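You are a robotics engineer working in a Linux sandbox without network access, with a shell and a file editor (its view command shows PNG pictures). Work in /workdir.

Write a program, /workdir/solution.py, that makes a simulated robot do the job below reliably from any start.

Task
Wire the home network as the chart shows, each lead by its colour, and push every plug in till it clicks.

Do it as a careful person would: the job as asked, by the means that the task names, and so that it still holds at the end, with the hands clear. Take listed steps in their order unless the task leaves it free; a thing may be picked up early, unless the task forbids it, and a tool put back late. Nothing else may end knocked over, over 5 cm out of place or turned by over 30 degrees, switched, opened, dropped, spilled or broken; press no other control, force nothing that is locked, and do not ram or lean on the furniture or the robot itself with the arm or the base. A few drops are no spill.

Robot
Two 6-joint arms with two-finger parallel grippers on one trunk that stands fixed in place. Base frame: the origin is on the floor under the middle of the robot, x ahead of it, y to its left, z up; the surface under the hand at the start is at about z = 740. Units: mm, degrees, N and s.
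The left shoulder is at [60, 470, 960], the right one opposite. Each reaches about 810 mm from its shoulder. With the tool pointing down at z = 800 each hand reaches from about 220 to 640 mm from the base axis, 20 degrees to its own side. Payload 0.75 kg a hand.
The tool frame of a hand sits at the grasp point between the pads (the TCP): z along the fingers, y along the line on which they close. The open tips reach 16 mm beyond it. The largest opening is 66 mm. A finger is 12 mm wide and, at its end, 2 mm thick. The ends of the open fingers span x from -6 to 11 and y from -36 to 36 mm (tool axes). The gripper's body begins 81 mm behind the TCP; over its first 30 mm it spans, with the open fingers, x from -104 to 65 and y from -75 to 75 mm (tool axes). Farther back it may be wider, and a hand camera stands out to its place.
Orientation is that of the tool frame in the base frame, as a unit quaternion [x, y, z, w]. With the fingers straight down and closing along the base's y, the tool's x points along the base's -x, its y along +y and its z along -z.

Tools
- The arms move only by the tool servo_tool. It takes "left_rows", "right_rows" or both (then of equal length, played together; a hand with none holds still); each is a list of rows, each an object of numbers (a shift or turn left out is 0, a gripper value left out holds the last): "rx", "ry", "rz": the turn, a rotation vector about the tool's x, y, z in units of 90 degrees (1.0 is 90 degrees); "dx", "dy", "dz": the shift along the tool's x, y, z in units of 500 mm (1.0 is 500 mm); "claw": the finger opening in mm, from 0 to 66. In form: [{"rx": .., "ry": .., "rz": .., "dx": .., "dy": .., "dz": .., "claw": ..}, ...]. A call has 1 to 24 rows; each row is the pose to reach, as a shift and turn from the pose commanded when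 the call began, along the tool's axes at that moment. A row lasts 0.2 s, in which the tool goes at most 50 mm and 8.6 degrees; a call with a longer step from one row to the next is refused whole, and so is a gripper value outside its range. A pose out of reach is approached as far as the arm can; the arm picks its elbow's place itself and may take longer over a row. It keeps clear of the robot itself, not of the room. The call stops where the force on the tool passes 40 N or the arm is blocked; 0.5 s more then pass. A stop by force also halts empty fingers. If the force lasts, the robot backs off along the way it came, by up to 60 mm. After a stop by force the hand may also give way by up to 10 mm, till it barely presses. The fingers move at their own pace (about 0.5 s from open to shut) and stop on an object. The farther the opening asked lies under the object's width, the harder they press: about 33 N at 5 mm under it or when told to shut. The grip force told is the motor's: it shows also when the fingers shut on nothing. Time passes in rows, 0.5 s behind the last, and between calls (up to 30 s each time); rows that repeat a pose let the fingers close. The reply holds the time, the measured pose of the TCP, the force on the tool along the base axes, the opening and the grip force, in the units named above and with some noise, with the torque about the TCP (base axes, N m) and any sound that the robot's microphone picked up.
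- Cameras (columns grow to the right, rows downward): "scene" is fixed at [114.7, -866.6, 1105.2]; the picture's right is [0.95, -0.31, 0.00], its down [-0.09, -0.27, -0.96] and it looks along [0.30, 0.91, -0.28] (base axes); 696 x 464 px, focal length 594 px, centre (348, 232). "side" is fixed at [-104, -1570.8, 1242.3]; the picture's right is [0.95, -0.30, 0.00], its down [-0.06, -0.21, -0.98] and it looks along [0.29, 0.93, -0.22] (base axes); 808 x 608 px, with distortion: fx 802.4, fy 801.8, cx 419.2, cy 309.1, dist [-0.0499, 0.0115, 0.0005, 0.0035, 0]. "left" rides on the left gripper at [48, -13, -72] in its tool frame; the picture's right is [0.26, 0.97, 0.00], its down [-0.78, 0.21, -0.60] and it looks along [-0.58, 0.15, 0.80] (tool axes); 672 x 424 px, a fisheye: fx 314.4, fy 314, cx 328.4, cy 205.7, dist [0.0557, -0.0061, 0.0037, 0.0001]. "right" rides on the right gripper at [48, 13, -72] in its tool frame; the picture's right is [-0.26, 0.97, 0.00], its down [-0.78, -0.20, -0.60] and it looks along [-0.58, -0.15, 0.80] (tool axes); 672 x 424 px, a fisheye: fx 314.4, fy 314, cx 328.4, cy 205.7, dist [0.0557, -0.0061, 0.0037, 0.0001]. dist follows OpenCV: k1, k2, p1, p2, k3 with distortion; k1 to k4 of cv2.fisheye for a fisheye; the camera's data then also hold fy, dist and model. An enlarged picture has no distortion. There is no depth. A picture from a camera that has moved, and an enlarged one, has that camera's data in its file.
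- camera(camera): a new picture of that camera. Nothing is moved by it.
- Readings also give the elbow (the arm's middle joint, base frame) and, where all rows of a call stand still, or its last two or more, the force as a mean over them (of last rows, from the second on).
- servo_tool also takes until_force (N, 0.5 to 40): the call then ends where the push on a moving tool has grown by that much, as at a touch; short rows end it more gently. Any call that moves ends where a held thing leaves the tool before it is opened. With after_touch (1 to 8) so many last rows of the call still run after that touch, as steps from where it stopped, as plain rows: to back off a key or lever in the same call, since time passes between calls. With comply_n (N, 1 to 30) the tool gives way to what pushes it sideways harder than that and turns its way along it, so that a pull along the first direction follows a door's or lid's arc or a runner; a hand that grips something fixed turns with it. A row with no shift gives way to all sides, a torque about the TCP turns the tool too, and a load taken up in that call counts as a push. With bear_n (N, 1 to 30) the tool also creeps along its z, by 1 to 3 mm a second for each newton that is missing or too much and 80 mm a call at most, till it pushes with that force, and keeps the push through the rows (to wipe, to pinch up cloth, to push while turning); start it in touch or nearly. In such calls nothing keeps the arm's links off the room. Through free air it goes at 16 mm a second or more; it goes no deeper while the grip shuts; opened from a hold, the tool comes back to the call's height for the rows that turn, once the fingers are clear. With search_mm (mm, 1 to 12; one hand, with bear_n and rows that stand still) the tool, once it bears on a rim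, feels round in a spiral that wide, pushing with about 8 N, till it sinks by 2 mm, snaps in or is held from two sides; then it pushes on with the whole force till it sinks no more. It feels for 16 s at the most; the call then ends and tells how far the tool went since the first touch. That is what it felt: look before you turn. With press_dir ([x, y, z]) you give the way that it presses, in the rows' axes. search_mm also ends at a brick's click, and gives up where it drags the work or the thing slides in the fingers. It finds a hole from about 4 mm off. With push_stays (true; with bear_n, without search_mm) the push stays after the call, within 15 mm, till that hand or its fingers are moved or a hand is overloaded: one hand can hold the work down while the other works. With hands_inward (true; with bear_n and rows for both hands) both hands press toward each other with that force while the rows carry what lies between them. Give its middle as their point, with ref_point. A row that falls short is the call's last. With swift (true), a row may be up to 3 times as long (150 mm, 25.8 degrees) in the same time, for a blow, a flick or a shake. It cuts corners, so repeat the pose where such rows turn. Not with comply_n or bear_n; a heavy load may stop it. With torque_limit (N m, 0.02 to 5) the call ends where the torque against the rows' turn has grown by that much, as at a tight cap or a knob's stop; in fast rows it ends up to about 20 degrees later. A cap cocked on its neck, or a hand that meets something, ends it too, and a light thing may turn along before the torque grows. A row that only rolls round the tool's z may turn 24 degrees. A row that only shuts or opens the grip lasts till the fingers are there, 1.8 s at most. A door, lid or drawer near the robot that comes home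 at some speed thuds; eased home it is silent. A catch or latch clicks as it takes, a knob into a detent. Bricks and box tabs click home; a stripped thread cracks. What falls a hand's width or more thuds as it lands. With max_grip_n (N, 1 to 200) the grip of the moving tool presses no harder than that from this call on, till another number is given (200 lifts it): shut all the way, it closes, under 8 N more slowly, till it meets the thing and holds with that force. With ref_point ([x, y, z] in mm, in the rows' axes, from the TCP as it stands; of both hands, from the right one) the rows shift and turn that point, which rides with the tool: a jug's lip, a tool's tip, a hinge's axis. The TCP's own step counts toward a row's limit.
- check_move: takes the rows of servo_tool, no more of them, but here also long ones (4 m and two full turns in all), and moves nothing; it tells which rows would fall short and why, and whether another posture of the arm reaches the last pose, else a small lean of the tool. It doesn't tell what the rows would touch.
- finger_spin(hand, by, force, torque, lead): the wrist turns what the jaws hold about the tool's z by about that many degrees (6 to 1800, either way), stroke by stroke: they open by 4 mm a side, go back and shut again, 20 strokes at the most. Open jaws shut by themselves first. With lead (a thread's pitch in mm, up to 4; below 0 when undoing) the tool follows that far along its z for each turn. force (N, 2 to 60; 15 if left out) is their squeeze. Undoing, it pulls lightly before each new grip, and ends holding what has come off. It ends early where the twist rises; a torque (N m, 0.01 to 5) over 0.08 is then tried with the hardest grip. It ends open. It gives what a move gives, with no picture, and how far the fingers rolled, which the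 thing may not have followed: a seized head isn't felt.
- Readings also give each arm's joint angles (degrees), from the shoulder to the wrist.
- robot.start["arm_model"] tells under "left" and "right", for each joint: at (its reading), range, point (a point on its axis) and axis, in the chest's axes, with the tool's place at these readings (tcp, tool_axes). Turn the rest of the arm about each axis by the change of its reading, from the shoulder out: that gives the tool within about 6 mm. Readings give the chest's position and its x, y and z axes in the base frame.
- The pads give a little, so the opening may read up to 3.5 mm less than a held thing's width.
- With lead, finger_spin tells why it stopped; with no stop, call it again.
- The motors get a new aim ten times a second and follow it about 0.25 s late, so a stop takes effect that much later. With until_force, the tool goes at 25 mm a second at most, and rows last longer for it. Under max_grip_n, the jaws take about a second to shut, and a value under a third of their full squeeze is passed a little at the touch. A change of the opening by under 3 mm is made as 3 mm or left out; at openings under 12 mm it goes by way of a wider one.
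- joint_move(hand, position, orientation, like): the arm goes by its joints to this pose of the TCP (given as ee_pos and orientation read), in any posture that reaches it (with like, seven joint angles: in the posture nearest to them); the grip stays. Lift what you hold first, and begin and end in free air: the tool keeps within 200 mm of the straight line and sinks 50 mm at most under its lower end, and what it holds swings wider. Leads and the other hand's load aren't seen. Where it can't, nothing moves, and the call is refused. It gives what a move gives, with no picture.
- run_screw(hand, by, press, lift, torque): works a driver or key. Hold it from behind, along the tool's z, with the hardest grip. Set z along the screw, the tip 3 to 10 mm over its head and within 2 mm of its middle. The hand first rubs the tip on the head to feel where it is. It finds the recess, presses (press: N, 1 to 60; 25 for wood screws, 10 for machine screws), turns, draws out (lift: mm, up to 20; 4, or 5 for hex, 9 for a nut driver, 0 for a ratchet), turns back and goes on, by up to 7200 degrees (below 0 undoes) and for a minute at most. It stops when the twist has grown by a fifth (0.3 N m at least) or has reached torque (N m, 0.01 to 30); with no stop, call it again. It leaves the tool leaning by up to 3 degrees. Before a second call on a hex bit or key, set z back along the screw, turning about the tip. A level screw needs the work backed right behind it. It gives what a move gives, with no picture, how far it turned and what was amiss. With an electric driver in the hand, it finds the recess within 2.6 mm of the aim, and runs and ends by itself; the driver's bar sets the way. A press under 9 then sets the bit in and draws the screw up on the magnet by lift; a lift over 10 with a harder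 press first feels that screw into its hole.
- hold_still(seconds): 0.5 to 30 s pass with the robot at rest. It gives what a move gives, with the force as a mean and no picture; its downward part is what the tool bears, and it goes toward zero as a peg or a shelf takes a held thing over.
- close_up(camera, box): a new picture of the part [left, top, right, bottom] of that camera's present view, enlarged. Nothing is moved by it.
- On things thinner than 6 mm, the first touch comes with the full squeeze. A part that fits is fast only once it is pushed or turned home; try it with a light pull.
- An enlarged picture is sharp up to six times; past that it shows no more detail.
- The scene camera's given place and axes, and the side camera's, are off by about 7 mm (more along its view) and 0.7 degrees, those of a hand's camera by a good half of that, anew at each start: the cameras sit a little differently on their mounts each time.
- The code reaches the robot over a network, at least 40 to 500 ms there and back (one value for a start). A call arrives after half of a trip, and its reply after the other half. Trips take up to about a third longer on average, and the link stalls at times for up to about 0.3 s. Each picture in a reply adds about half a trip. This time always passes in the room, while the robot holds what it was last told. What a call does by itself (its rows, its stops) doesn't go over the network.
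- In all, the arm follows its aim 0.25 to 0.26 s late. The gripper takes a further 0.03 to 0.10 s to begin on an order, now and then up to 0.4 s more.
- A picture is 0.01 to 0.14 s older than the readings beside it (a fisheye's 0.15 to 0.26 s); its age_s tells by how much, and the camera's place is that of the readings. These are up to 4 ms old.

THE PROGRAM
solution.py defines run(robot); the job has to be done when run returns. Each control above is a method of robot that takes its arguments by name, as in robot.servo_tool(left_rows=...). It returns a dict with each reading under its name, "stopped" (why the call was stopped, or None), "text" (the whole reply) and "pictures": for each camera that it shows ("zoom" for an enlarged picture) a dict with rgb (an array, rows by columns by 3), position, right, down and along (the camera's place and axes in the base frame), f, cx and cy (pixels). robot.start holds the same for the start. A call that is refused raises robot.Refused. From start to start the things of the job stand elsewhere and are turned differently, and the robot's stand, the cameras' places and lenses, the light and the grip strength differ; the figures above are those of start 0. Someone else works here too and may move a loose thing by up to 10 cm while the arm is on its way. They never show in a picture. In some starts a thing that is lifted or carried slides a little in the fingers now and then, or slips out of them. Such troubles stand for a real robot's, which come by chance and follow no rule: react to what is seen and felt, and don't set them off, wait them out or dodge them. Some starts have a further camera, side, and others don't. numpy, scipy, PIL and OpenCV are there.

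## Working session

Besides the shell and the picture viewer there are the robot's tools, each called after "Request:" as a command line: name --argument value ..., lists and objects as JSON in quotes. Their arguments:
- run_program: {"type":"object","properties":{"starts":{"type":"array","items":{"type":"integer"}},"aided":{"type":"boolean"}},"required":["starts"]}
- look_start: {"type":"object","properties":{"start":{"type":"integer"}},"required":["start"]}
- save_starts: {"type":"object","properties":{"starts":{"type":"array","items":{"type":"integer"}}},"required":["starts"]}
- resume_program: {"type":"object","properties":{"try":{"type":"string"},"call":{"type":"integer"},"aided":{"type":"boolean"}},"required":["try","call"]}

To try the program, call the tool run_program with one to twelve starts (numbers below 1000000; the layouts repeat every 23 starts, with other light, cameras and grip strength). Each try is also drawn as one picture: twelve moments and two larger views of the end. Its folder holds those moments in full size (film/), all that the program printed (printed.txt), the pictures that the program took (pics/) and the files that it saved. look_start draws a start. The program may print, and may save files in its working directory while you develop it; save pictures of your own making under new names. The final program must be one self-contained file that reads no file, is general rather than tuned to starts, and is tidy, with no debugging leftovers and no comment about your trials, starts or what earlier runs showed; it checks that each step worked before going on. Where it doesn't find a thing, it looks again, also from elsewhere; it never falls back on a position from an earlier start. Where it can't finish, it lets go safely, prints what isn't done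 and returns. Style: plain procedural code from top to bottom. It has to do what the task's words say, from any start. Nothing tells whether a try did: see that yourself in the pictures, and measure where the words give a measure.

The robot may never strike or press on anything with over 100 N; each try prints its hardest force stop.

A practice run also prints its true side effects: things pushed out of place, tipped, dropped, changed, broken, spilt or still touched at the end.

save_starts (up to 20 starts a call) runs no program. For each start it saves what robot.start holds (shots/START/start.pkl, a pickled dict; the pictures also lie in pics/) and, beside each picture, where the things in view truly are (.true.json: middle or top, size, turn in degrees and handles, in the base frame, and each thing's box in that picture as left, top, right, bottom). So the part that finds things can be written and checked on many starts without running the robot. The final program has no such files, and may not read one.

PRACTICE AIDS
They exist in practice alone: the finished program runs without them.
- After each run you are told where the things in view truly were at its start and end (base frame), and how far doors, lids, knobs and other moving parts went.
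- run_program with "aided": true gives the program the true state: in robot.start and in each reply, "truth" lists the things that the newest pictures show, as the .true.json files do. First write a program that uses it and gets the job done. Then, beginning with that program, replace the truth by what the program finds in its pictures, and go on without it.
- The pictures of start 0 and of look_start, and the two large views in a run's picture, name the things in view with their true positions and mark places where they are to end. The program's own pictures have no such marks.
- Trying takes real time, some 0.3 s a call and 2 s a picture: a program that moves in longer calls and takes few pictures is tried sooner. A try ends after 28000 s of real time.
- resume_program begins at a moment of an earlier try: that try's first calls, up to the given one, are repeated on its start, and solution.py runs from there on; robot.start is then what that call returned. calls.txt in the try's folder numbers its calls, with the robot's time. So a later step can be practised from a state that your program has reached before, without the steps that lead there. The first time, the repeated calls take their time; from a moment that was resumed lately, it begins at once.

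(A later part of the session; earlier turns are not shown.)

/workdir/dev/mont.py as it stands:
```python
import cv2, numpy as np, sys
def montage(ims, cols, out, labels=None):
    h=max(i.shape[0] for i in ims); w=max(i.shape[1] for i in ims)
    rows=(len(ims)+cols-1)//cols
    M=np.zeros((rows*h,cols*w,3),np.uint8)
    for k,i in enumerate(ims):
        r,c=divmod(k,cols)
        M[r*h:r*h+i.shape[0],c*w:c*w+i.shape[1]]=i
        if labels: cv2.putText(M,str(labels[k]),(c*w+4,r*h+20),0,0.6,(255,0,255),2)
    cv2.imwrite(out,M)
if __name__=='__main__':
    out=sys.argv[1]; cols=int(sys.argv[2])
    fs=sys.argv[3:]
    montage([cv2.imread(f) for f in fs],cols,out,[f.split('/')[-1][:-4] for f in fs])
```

View /workdir/viz/scene0.png

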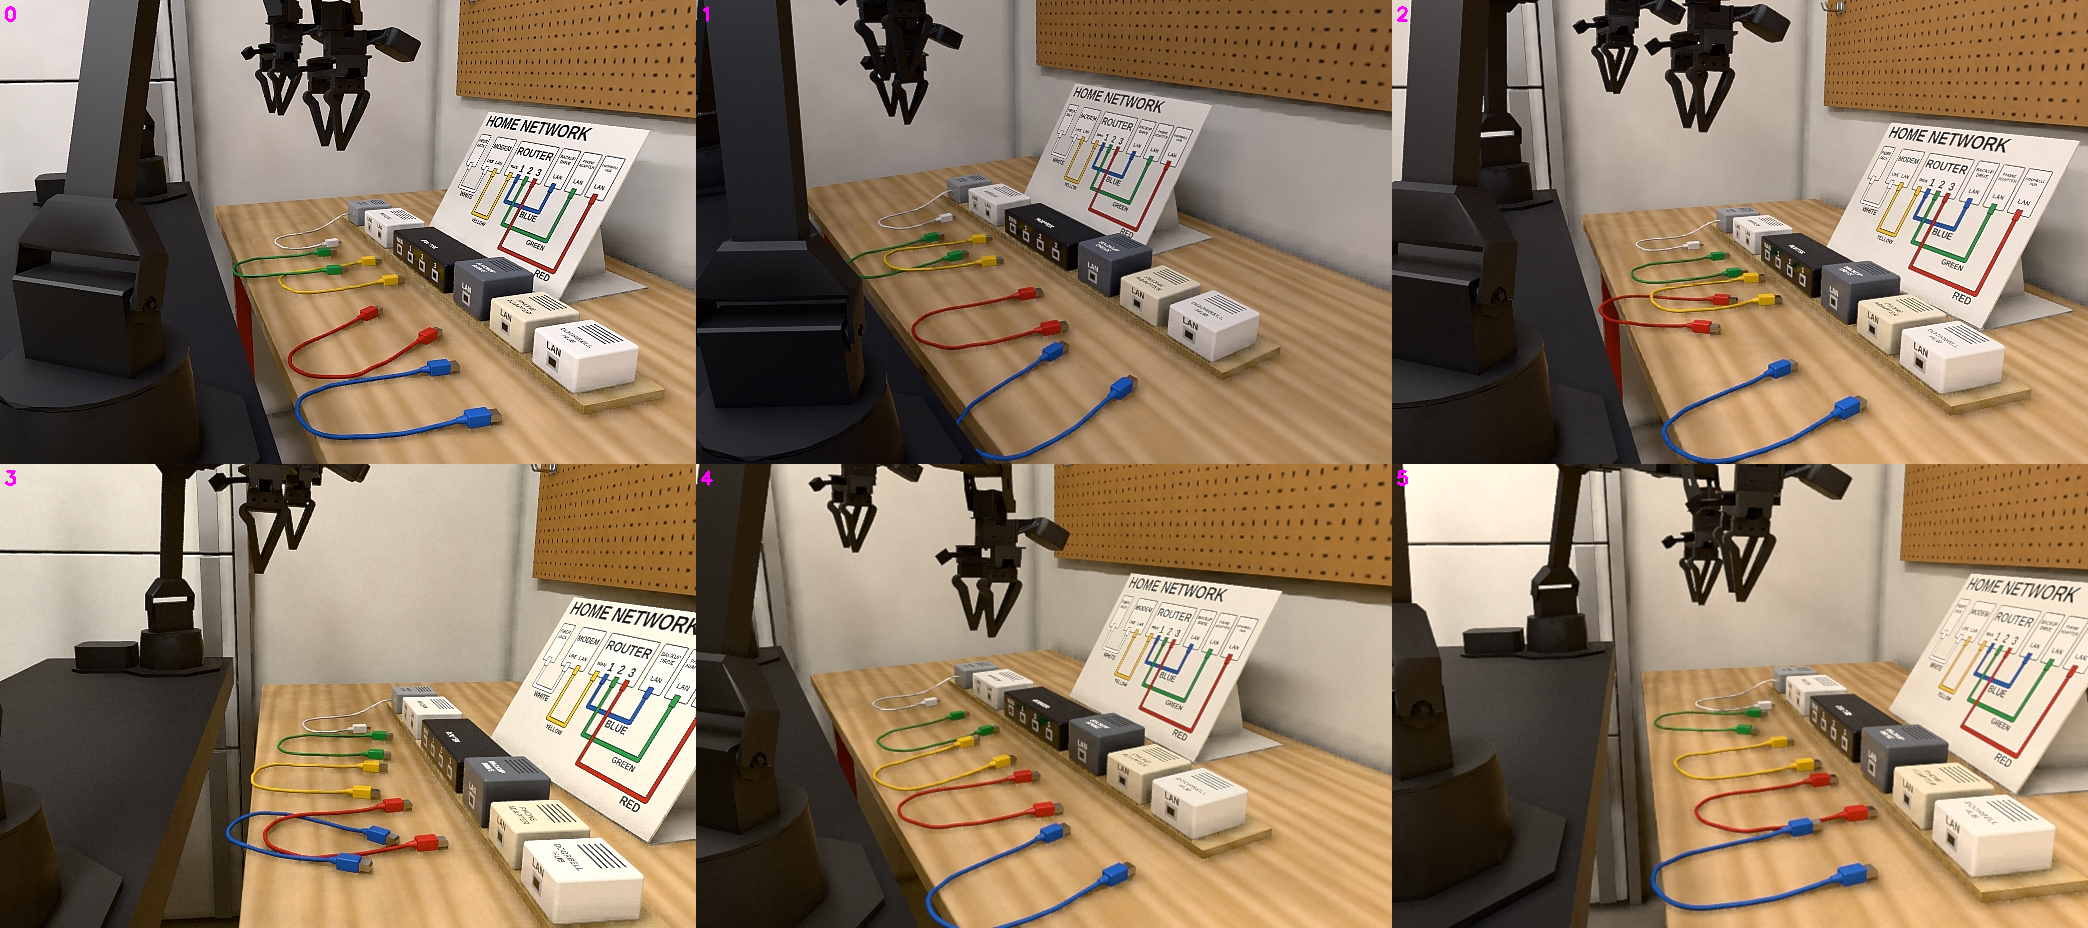

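View /workdir/viz/scene6.png

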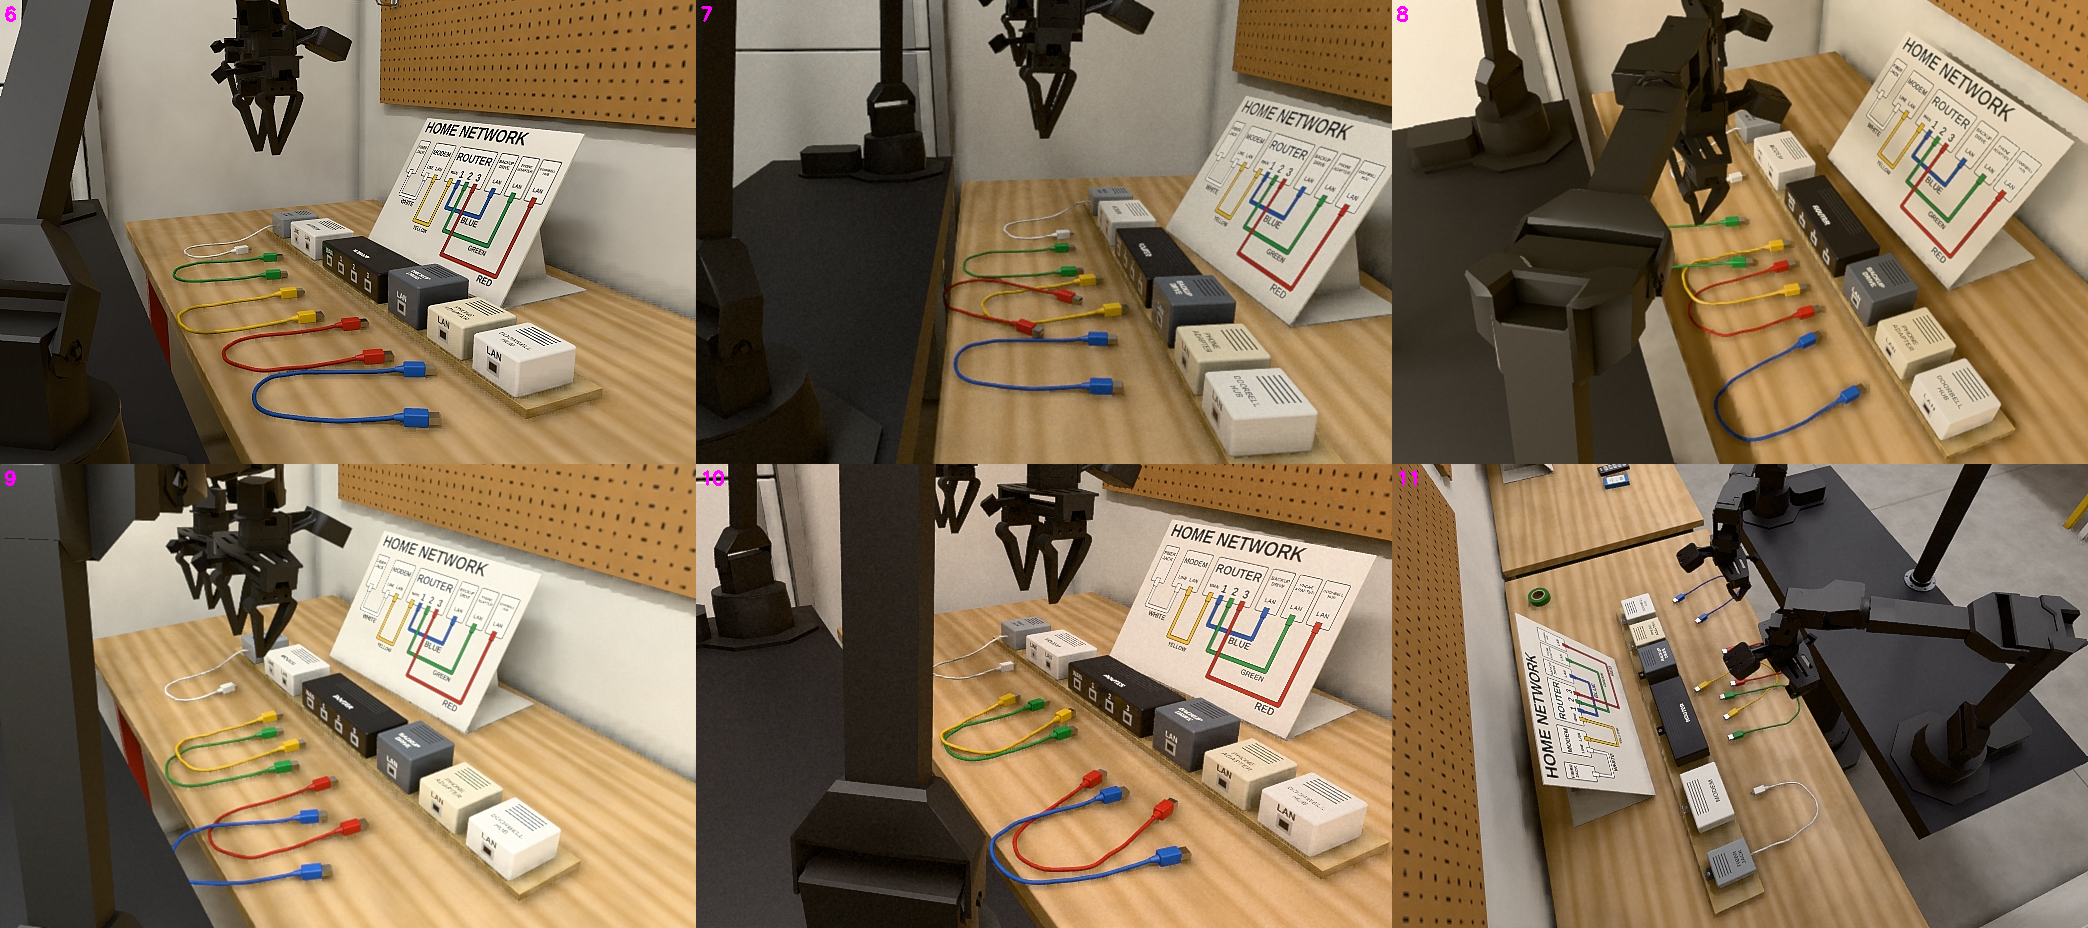

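View /workdir/viz/scene12.png

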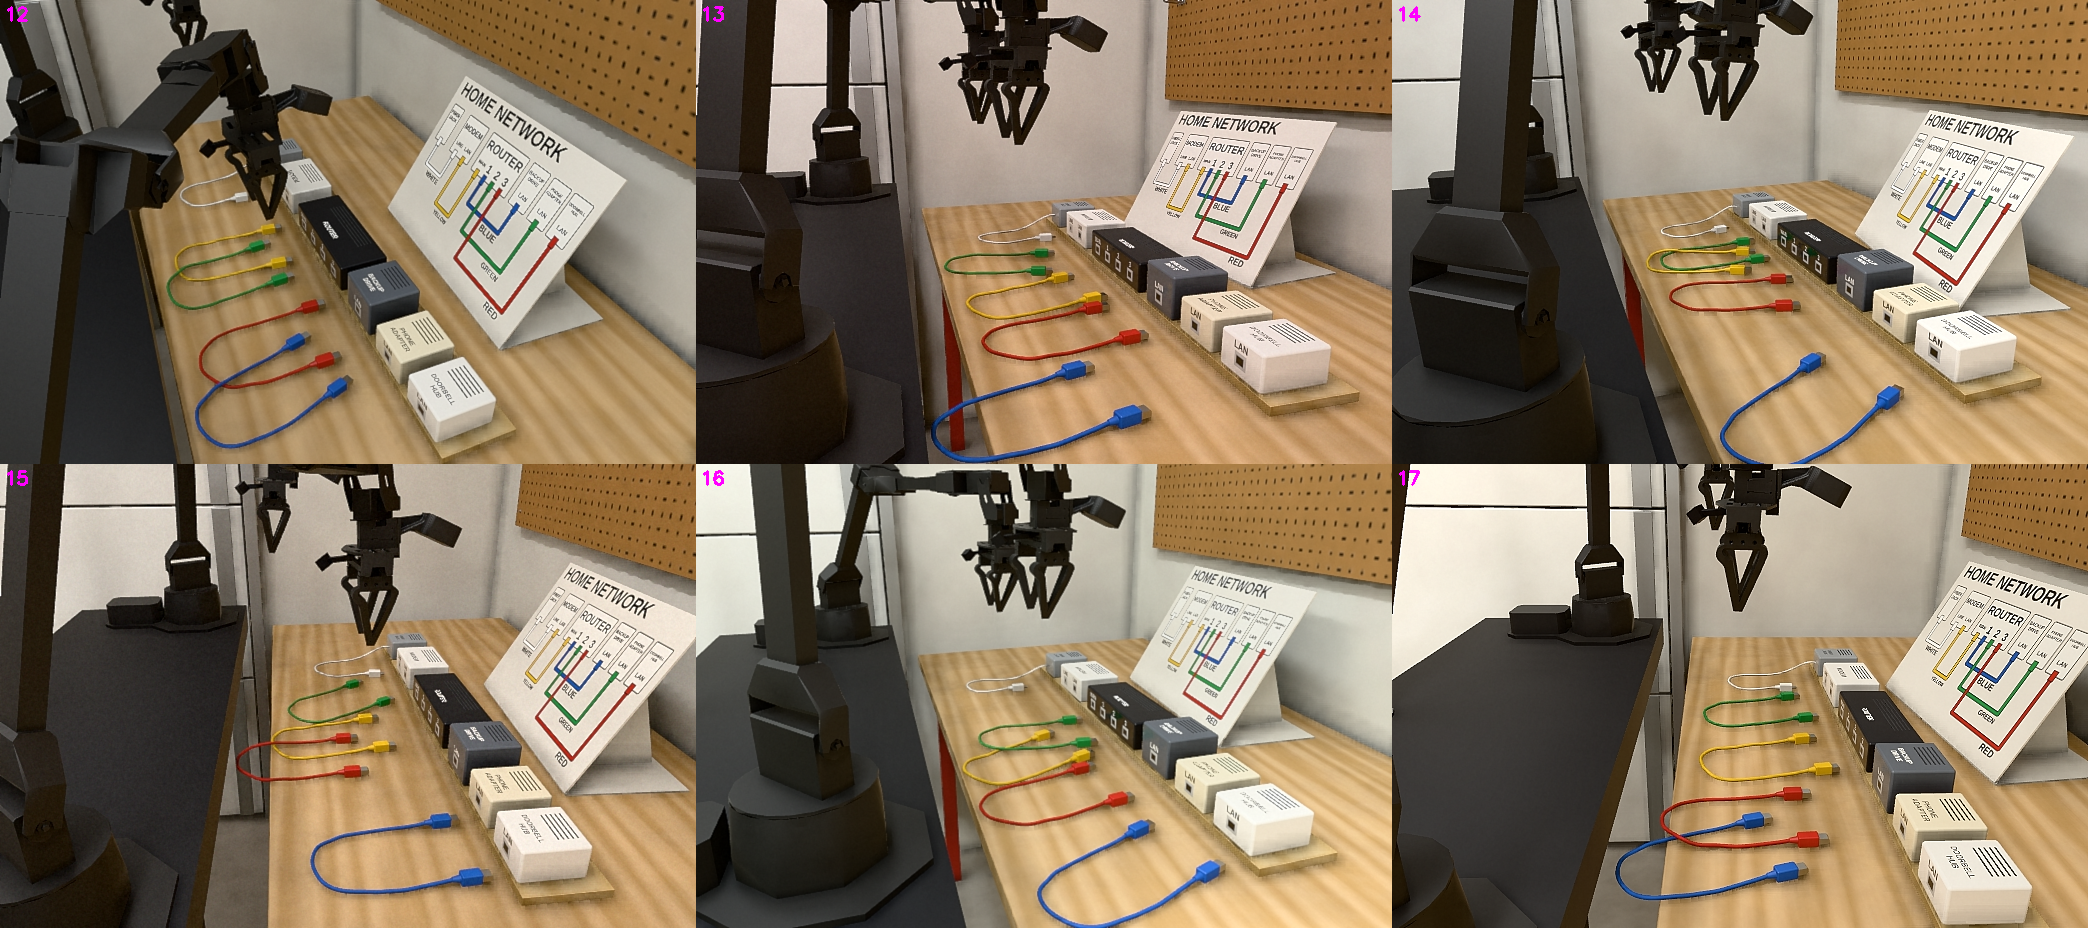

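View /workdir/viz/scene18.png

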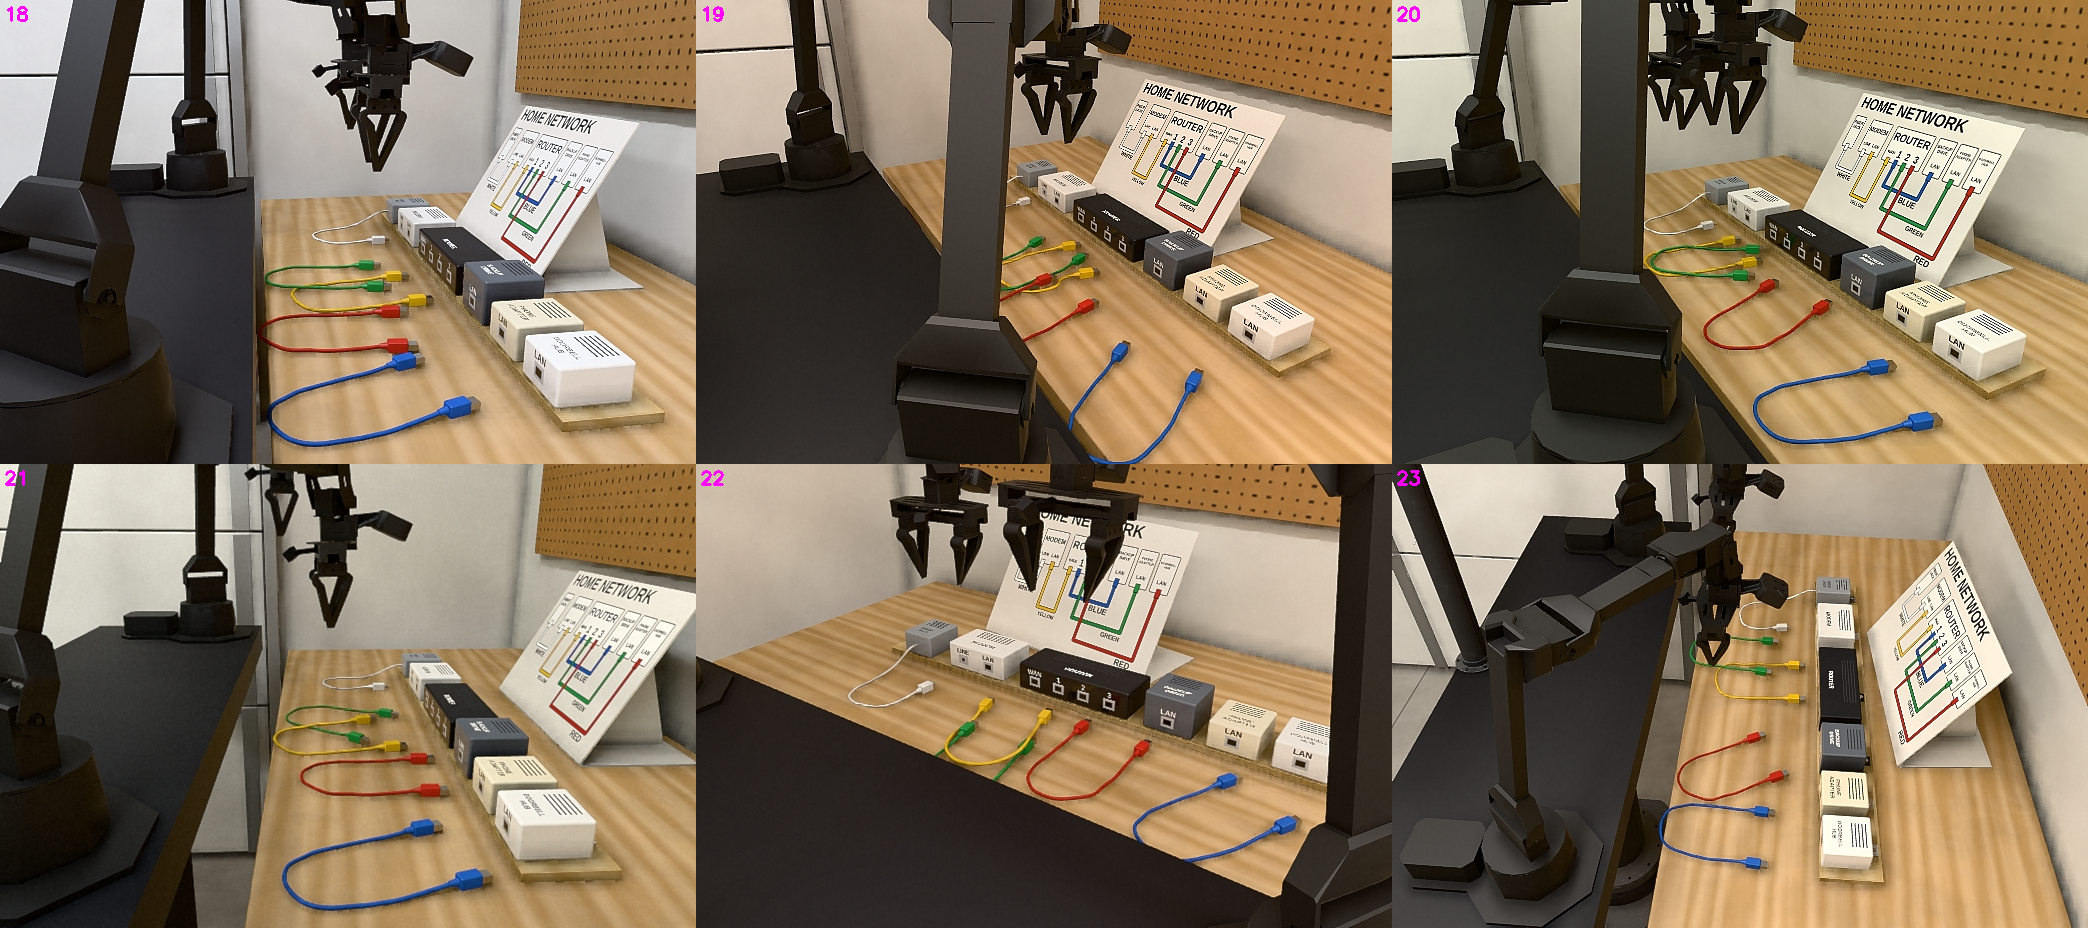

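```bash
cd /workdir; python3 - <<'E'
import json,glob
for s in range(26):
    th={}
    for f in glob.glob(f'shots/{s}/pics/*.true.json'):
        for t in json.load(open(f))['things']:
            th[(t['name'],tuple(t.get('centre',t.get('top'))))]=t
    print(s,' '.join(f"{k[0][0]}({k[1][0]:.0f},{k[1][1]:.0f},{k[1][2]:.0f};{t['yaw']+90:.0f},{t.get('tilt')})" for k,t in sorted(th.items()) if 'plug' in k[0]), set(k[0] for k in th if 'plug' not in k[0] and 'lead' not in k[0]) or '')
E
```

```text
0 b(409,-389,747;-5,90) b(418,-279,747;-5,90) g(398,107,748;-6,88) g(409,217,747;-6,90) r(392,-96,747;27,90) r(443,-193,747;27,90) w(440,271,747;8,90) y(474,25,747;0,90) y(474,135,747;0,90) 
1 b(379,-307,747;14,90) b(405,-414,747;14,90) g(399,161,747;1,90) g(401,51,747;0,90) r(410,-255,747;-13,90) r(435,-148,747;-13,90) w(467,251,747;0,90) y(442,-3,747;-18,90) y(475,102,747;-16,90) 
2 b(389,-264,747;17,90) b(422,-369,747;17,90) g(459,106,747;-2,90) g(463,216,747;-2,90) r(336,-112,747;-33,90) r(395,-20,747;-33,90) w(436,308,747;-3,90) y(463,-42,747;-8,90) y(478,67,747;-8,90) 
3 b(356,-247,747;-24,90) b(400,-182,747;-39,90) g(445,122,747;-12,90) g(469,230,747;-12,90) r(434,-93,747;9,90) r(453,-207,747;6,90) w(436,278,747;7,90) y(399,-44,747;-16,90) y(428,62,747;-16,90) 
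4 b(396,-339,747;9,90) b(414,-448,747;9,90) g(452,153,747;9,90) g(468,44,747;9,90) r(416,-281,747;-11,90) r(438,-173,747;-11,90) w(432,267,747;5,90) y(415,4,747;10,90) y(434,-105,747;10,90) 
5 b(401,-295,747;11,90) b(422,-403,747;11,90) g(409,88,747;-21,90) g(448,191,747;-21,90) r(466,-162,747;5,90) r(476,-271,747;5,90) w(477,241,747;2,90) y(451,9,747;6,90) y(462,-101,747;6,90) 
6 b(415,-319,747;-29,90) b(470,-224,747;-26,90) g(435,200,747;-16,90) g(464,306,747;-16,90) r(442,-172,747;-15,90) r(462,-64,747;-11,90) w(426,380,747;7,90) y(414,-12,747;-6,90) y(426,97,747;-6,90) 
7 b(378,-252,747;-9,90) b(395,-143,747;-8,90) g(387,86,747;-1,90) g(389,196,747;-1,90) r(302,-103,748;-36,87) r(369,-11,748;-35,87) w(399,268,747;6,90) y(412,48,747;9,90) y(431,-61,747;7,90) 
8 b(431,-123,747;9,90) b(448,-231,747;9,90) g(388,74,748;-16,87) g(413,182,747;-14,90) r(452,-71,747;-2,90) r(455,39,747;-2,90) w(466,311,747;2,90) y(451,-18,747;-7,90) y(468,91,747;-9,90) 
9 b(334,-244,747;-23,90) b(383,-147,747;-24,90) g(408,-16,747;-13,90) g(433,91,747;-13,90) r(421,-196,747;-9,90) r(437,-88,747;-5,90) w(436,295,747;8,90) y(447,34,747;-4,90) y(458,144,747;-4,90) 
10 b(398,-309,747;-10,90) b(409,-175,748;-2,89) g(439,6,747;5,90) g(451,117,747;7,90) r(409,-131,747;19,90) r(449,-233,747;20,90) w(478,300,747;2,90) y(416,157,747;18,90) y(470,59,747;20,90) 
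11 b(398,-179,747;21,90) b(437,-282,747;21,90) g(423,101,748;-8,89) g(444,216,747;-2,90) r(364,-37,747;-4,90) r(381,72,748;-7,88) w(448,368,747;-2,90) y(434,154,747;12,90) y(477,47,747;13,90) 
12 b(371,-99,748;16,90) b(397,-205,747;19,90) g(383,163,747;5,90) g(393,53,747;5,90) r(399,-151,747;1,90) r(418,-33,747;-1,90) w(398,346,747;-5,90) y(406,98,747;-6,90) y(418,208,747;-6,90) {'wiring chart'}
13 b(358,-273,747;12,90) b(381,-381,747;12,90) g(409,94,747;-18,90) g(443,199,747;-18,90) r(444,-98,747;7,90) r(457,-207,747;7,90) w(478,310,747;-6,90) y(435,48,747;11,90) y(456,-60,747;11,90) 
14 b(396,-281,747;26,90) b(445,-379,747;26,90) g(468,101,747;-3,90) g(478,211,747;-5,90) r(433,-113,747;-18,90) r(467,-8,747;-18,90) w(457,312,747;7,90) y(415,58,747;-23,90) y(457,151,747;-25,90) 
15 b(474,-256,747;3,90) b(480,-366,747;3,90) g(416,238,747;27,90) g(466,140,747;27,90) r(369,-6,748;1,90) r(370,-116,747;0,90) w(472,293,747;-7,90) y(418,67,747;6,90) y(429,-42,747;6,90) 
16 b(433,-388,747;19,90) b(469,-492,747;19,90) g(464,-105,747;-7,90) g(476,4,747;-7,90) r(423,-199,747;8,90) r(439,-308,747;8,90) w(430,233,747;-4,90) y(404,-53,747;20,90) y(441,-156,747;20,90) 
17 b(351,-139,747;16,90) b(381,-245,747;16,90) g(447,308,747;11,90) g(468,200,747;11,90) r(411,-73,747;3,90) r(416,-183,747;3,90) w(449,359,747;-3,90) y(448,109,747;9,90) y(466,0,747;9,90) 
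18 b(353,-206,747;16,90) b(383,-312,747;16,90) g(368,50,747;-11,90) g(373,157,747;-11,90) r(355,-164,747;-8,90) r(370,-55,747;-8,90) w(424,312,747;-3,90) y(408,93,747;0,90) y(419,-18,747;3,90) {'wiring chart'}
19 b(359,-268,747;28,90) b(411,-365,747;28,90) g(411,98,747;21,90) g(451,-4,747;21,90) r(356,-41,748;11,87) r(378,-147,747;12,90) w(483,301,747;4,90) y(436,-56,747;-14,90) y(462,50,747;-14,90) 
20 b(416,-457,747;-14,90) b(442,-350,747;-14,90) g(409,-25,748;-32,90) g(484,66,747;-33,90) r(431,-80,747;20,90) r(469,-183,747;20,90) w(458,222,747;2,90) y(449,17,747;-9,90) y(462,127,747;-9,90) 
21 b(439,-306,747;15,90) b(468,-412,747;15,90) g(383,-3,747;-42,90) g(451,125,747;-27,90) r(470,-206,747;-2,90) r(474,-97,747;-2,90) w(457,309,747;-4,90) y(403,89,748;15,88) y(439,-43,747;5,90) 
22 b(410,-366,747;-28,90) b(462,-269,747;-28,90) g(362,130,747;6,90) g(373,20,747;6,90) r(471,-130,747;-1,90) r(473,-20,747;-1,90) w(434,289,747;-5,90) y(445,157,747;12,90) y(468,50,748;12,90) {'wiring chart'}
23 b(409,-388,747;-5,90) b(418,-279,747;-5,90) g(398,107,748;-6,88) g(409,217,747;-6,90) r(392,-96,747;27,90) r(443,-193,747;27,90) w(440,272,747;8,90) y(474,26,747;0,90) y(474,136,747;0,90) 
24 b(379,-307,747;14,90) b(405,-413,747;14,90) g(399,161,747;1,90) g(401,51,747;0,90) r(410,-255,747;-13,90) r(435,-148,747;-13,90) w(467,251,747;0,90) y(442,-3,747;-18,90) y(475,102,747;-16,90) 
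25 b(389,-265,747;17,90) b(422,-369,747;17,90) g(459,106,747;-2,90) g(463,216,747;-2,90) r(336,-112,747;-33,90) r(395,-20,747;-33,90) w(436,308,747;-3,90) y(463,-42,747;-8,90) y(478,67,747;-8,90) 
```

```bash
cd /workdir; cat > solution.py <<'E'
import numpy as np, pickle, time
from scipy.spatial.transform import Rotation as Rot

def run(robot):
    st=robot.start
    cmd={h:[np.array(st[h+'_ee_pos'],float),Rot.from_quat(st[h+'_orientation']).as_matrix()] for h in ('left','right')}
    log=[]
    def move(h,p,R,claw=None):
        p0,R0=cmd[h]
        d=R0.T@(np.array(p)-p0); rv=Rot.from_matrix(R0.T@R).as_rotvec(degrees=True)
        n=int(max(1,np.ceil(np.linalg.norm(d)/30),np.ceil(np.linalg.norm(rv)/6)))
        rows=[]
        for k in list(range(1,n+1))+[n,n]:
            f=k/n
            r=dict(dx=d[0]*f/500,dy=d[1]*f/500,dz=d[2]*f/500,rx=rv[0]*f/90,ry=rv[1]*f/90,rz=rv[2]*f/90)
            if claw is not None: r['claw']=claw
            rows.append(r)
        o=robot.servo_tool(**{h+'_rows':rows})
        cmd[h]=[np.array(p,float),R]
        Rm=Rot.from_quat(o[h+'_orientation']).as_matrix()
        print('move',h,p,'err',np.round(np.array(o[h+'_ee_pos'])-p,1),np.round(Rot.from_matrix(Rm@R.T).as_rotvec(degrees=True),2),o[h+'_force'],o['stopped'],list(o['pictures']),o['time'])
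        return o
    D=np.diag([-1.,1,-1])
    def ori(pitch=0,yaw=0): return Rot.from_euler('z',yaw,degrees=True).as_matrix()@Rot.from_euler('y',-pitch,degrees=True).as_matrix()@D
    def pic(h,box=None):
        o=robot.camera(camera=h) if box is None else robot.close_up(camera=h,box=box)
        log.append({k:v for k,v in o.items()})
        return o
    o=move('left',[330,300,1000],D)
    print(o['text'])
    o=move('right',[400,0,950],ori(25))
    o=pic('right'); print(o['text'])
    o=pic('right',[224,130,448,270]); print(o['text'],{k:v for k,v in o['pictures']['zoom'].items() if k!='rgb'},o['pictures']['zoom']['rgb'].shape)
    move('right',[440,25,850],D); pic('right')
    move('right',[470,25,800],D); pic('right')
    pic('right',[200,80,424,220])
    move('right',[470,25,800],D,claw=14); pic('right')
    move('right',[470,-200,800],D,claw=14); pic('right')
    move('right',[450,-200,820],ori(25),claw=14); pic('right')
    move('right',[350,-300,950],D,claw=66)
    move('left',[440,250,850],D); pic('left')
    move('left',[460,260,800],D); pic('left')
    pic('left',[200,80,424,220])
    pic('scene',[420,360,520,440])
    pic('scene',[380,220,480,300])
    pic('scene',[480,290,600,380])
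    pic('scene',[440,100,660,310])
    pic('scene',[300,195,400,260])
    pickle.dump(log,open('log.pkl','wb'))
E
```

```text
(no output)
```

Request:
run_program --starts '[0]' --aided true

```text
start 0: the program ran to its end; ended at 29 s after 26 calls; force stops 0; side effects: none; picture: runs/003_start0/film.png
truly, at the start (base frame, mm): yellow lead middle [361.0, 80.0, 743.0]; yellow plug middle [474.0, 135.0, 747.0], turned -90.0 degrees; yellow plug middle [474.0, 25.0, 747.0], turned -90.0 degrees; blue lead middle [301.0, -324.0, 743.0]; blue plug middle [418.0, -279.0, 747.0], turned -95.0 degrees; blue plug middle [409.0, -389.0, 747.0], turned -95.0 degrees; green lead middle [292.0, 174.0, 744.0]; green plug middle [409.0, 217.0, 747.0], turned -96.0 degrees; green plug middle [398.0, 107.0, 748.0], turned -96.0 degrees; red lead middle [318.0, -196.0, 743.0]; red plug middle [392.0, -96.0, 747.0], turned -63.0 degrees; red plug middle [443.0, -193.0, 747.0], turned -63.0 degrees; white lead middle [402.0, 345.0, 748.0]; white plug middle [440.0, 271.0, 747.0], turned -82.0 degrees
truly, at the end (base frame, mm): yellow lead middle [361.0, 80.0, 743.0]; yellow plug middle [474.0, 135.0, 747.0], turned -90.0 degrees; yellow plug middle [474.0, 25.0, 747.0], turned -90.0 degrees; blue lead middle [301.0, -324.0, 743.0]; blue plug middle [418.0, -279.0, 747.0], turned -95.0 degrees; blue plug middle [409.0, -389.0, 747.0], turned -95.0 degrees; green lead middle [292.0, 174.0, 744.0]; green plug middle [409.0, 217.0, 747.0], turned -96.0 degrees; green plug middle [398.0, 107.0, 748.0], turned -96.0 degrees; red lead middle [318.0, -196.0, 743.0]; red plug middle [392.0, -96.0, 747.0], turned -63.0 degrees; red plug middle [443.0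, -193.0, 747.0], turned -63.0 degrees; white lead middle [402.0, 345.0, 748.0]; white plug middle [440.0, 271.0, 747.0], turned -82.0 degrees; wiring chart middle [763.0, 70.0, 873.0], turned -86.0 degrees
move left [330, 300, 1000] err [-0.5 -1.5 -2.8] [0.   0.57 0.11] [2.8, -3.1, 0.7] None [] 2.3
time: 2.3
left_ee_pos: [329.5, 298.5, 997.2]
left_orientation: [-0.001, 1.0, 0.0, -0.005]
left_force: [2.8, -3.1, 0.7]
left_mean force: [2.8, -1.28, 0.74]
left_torque: [0.1, 0.05, 0.01]
left_finger_gap: 65.9
left_gripper_force: 0.1
left_joint angles: [32.2, -5.8, 0.0, 108.8, 0.4, 77.5, 32.2]
left_elbow: [84.9, 455.0, 1263.9]
right_ee_pos: [333.4, -111.9, 1017.1]
right_orientation: [-0.003, 1.0, -0.005, -0.004]
right_force: [-0.9, -0.1, -0.7]
right_mean force: [-0.29, 0.01, -0.09]
right_torque: [0.03, 0.01, -0.01]
right_finger_gap: 65.9
right_gripper_force: 0.0
right_joint angles: [52.6, 18.9, 0.0, 72.6, 0.1, 89.4, 52.3]
right_elbow: [153.0, -348.1, 1224.1]
left joints allow a turn about the tool's z of: [200.0, -140.0]
chest position: [0.0, 0.1, 960.0]
chest axes: [[1.0, 0.0, 0.0], [0.0, 1.0, 0.0], [0.0, 0.0, 1.0]]
move right [400, 0, 950] err [-2.9 -0.7  2.3] [-0.25  0.4   0.06] [-3.2, -4.3, 0.4] None [] 4.5
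taken
2.84 times; it has an f, cx and cy of its own {'position': array([324.2,  12. , 997.6]), 'right': array([0.2315, 0.9675, 0.1021]), 'down': array([ 0.4565, -0.2007,  0.8668]), 'along': array([ 0.8591, -0.154 , -0.488 ]), 'f': 893.7, 'cx': 311.3, 'cy': 353.4, 'age_s': 0.214} (672, 672, 3)
move right [440, 25, 850] err [-13.9  -8.9  31.8] [-0.46 -8.15  0.  ] [-3.0, -2.3, -0.4] None [] 7.2
move right [470, 25, 800] err [-41.8  -8.1  81.7] [-0.11 -8.26 -0.11] [-1.7, -1.0, 1.4] None [] 8.7
move right [470, 25, 800] err [-41.2  -8.3  74.7] [-0.23 -7.91  0.  ] [-1.6, -1.9, -0.3] None [] 11.7
move right [470, -200, 800] err [-39.3 -10.3  71. ] [-0.34 -7.22  0.  ] [3.4, 2.7, -1.2] None [] 15.2
move right [450, -200, 820] err [-41.8 -10.3  70. ] [-0.31 -7.52 -0.19] [2.3, 2.8, -2.2] None [] 17.9
move right [350, -300, 950] err [-62.2 -11.2  54.9] [-0.34 -7.57  0.  ] [0.3, 0.2, -1.1] None [] 21.0
move left [440, 250, 850] err [-3.4 -1.8  1.3] [-0.11  0.57  0.11] [-2.7, 1.3, 1.2] None [] 23.7
move left [460, 260, 800] err [-2.7  0.1  0.8] [-0.23  0.69  0.11] [-2.5, 1.3, 1.2] None [] 25.8
```

```bash
cd /workdir; ls runs/003_start0 runs/003_start0/*/; cut -c1-400 runs/003_start0/calls.txt; python3 dev/mont.py viz/a.png 3 runs/003_start0/pics/0*right.png  runs/003_start0/pics/0*left.png; python3 dev/mont.py viz/b.png 3 runs/003_start0/pics/*zoom.png
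```

```text
runs/003_start0:
calls.txt
film
film.png
log.pkl
pics
printed.txt
solution.py

runs/003_start0/film/:
00_0s.png
01_5s.png
02_5s.png
03_12s.png
04_12s.png
05_18s.png
06_18s.png
07_24s.png
08_24s.png
09_29s.png
10_29s.png
11_29s.png

runs/003_start0/pics/:
000_left.json
000_left.png
000_right.json
000_right.png
000_scene.json
000_scene.png
000_side.json
000_side.png
003_right.json
003_right.png
004_zoom.json
004_zoom.png
007_right.json
007_right.png
009_right.json
009_right.png
010_zoom.json
010_zoom.png
013_right.json
013_right.png
015_right.json
015_right.png
018_right.json
018_right.png
022_left.json
022_left.png
024_left.json
024_left.png
025_zoom.json
025_zoom.png
026_zoom.json
026_zoom.png
027_zoom.json
027_zoom.png
028_zoom.json
028_zoom.png
029_zoom.json
029_zoom.png
030_zoom.json
030_zoom.png
1 2.3 s servo_tool
2 4.5 s servo_tool
3 4.9 s camera
4 5.4 s close_up
5 7.2 s servo_tool
6 7.5 s camera
7 8.7 s servo_tool
8 9.0 s camera
9 9.5 s close_up
10 11.7 s servo_tool
11 12.0 s camera
12 15.2 s servo_tool
13 15.5 s camera
14 17.9 s servo_tool
15 18.2 s camera
16 21.0 s servo_tool
17 23.7 s servo_tool
18 24.0 s camera
19 25.8 s servo_tool
20 26.1 s camera
21 26.6 s close_up
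22 27.1 s close_up
23 27.6 s close_up
24 28.1 s close_up
25 28.6 s close_up
26 29.1 s close_up
```

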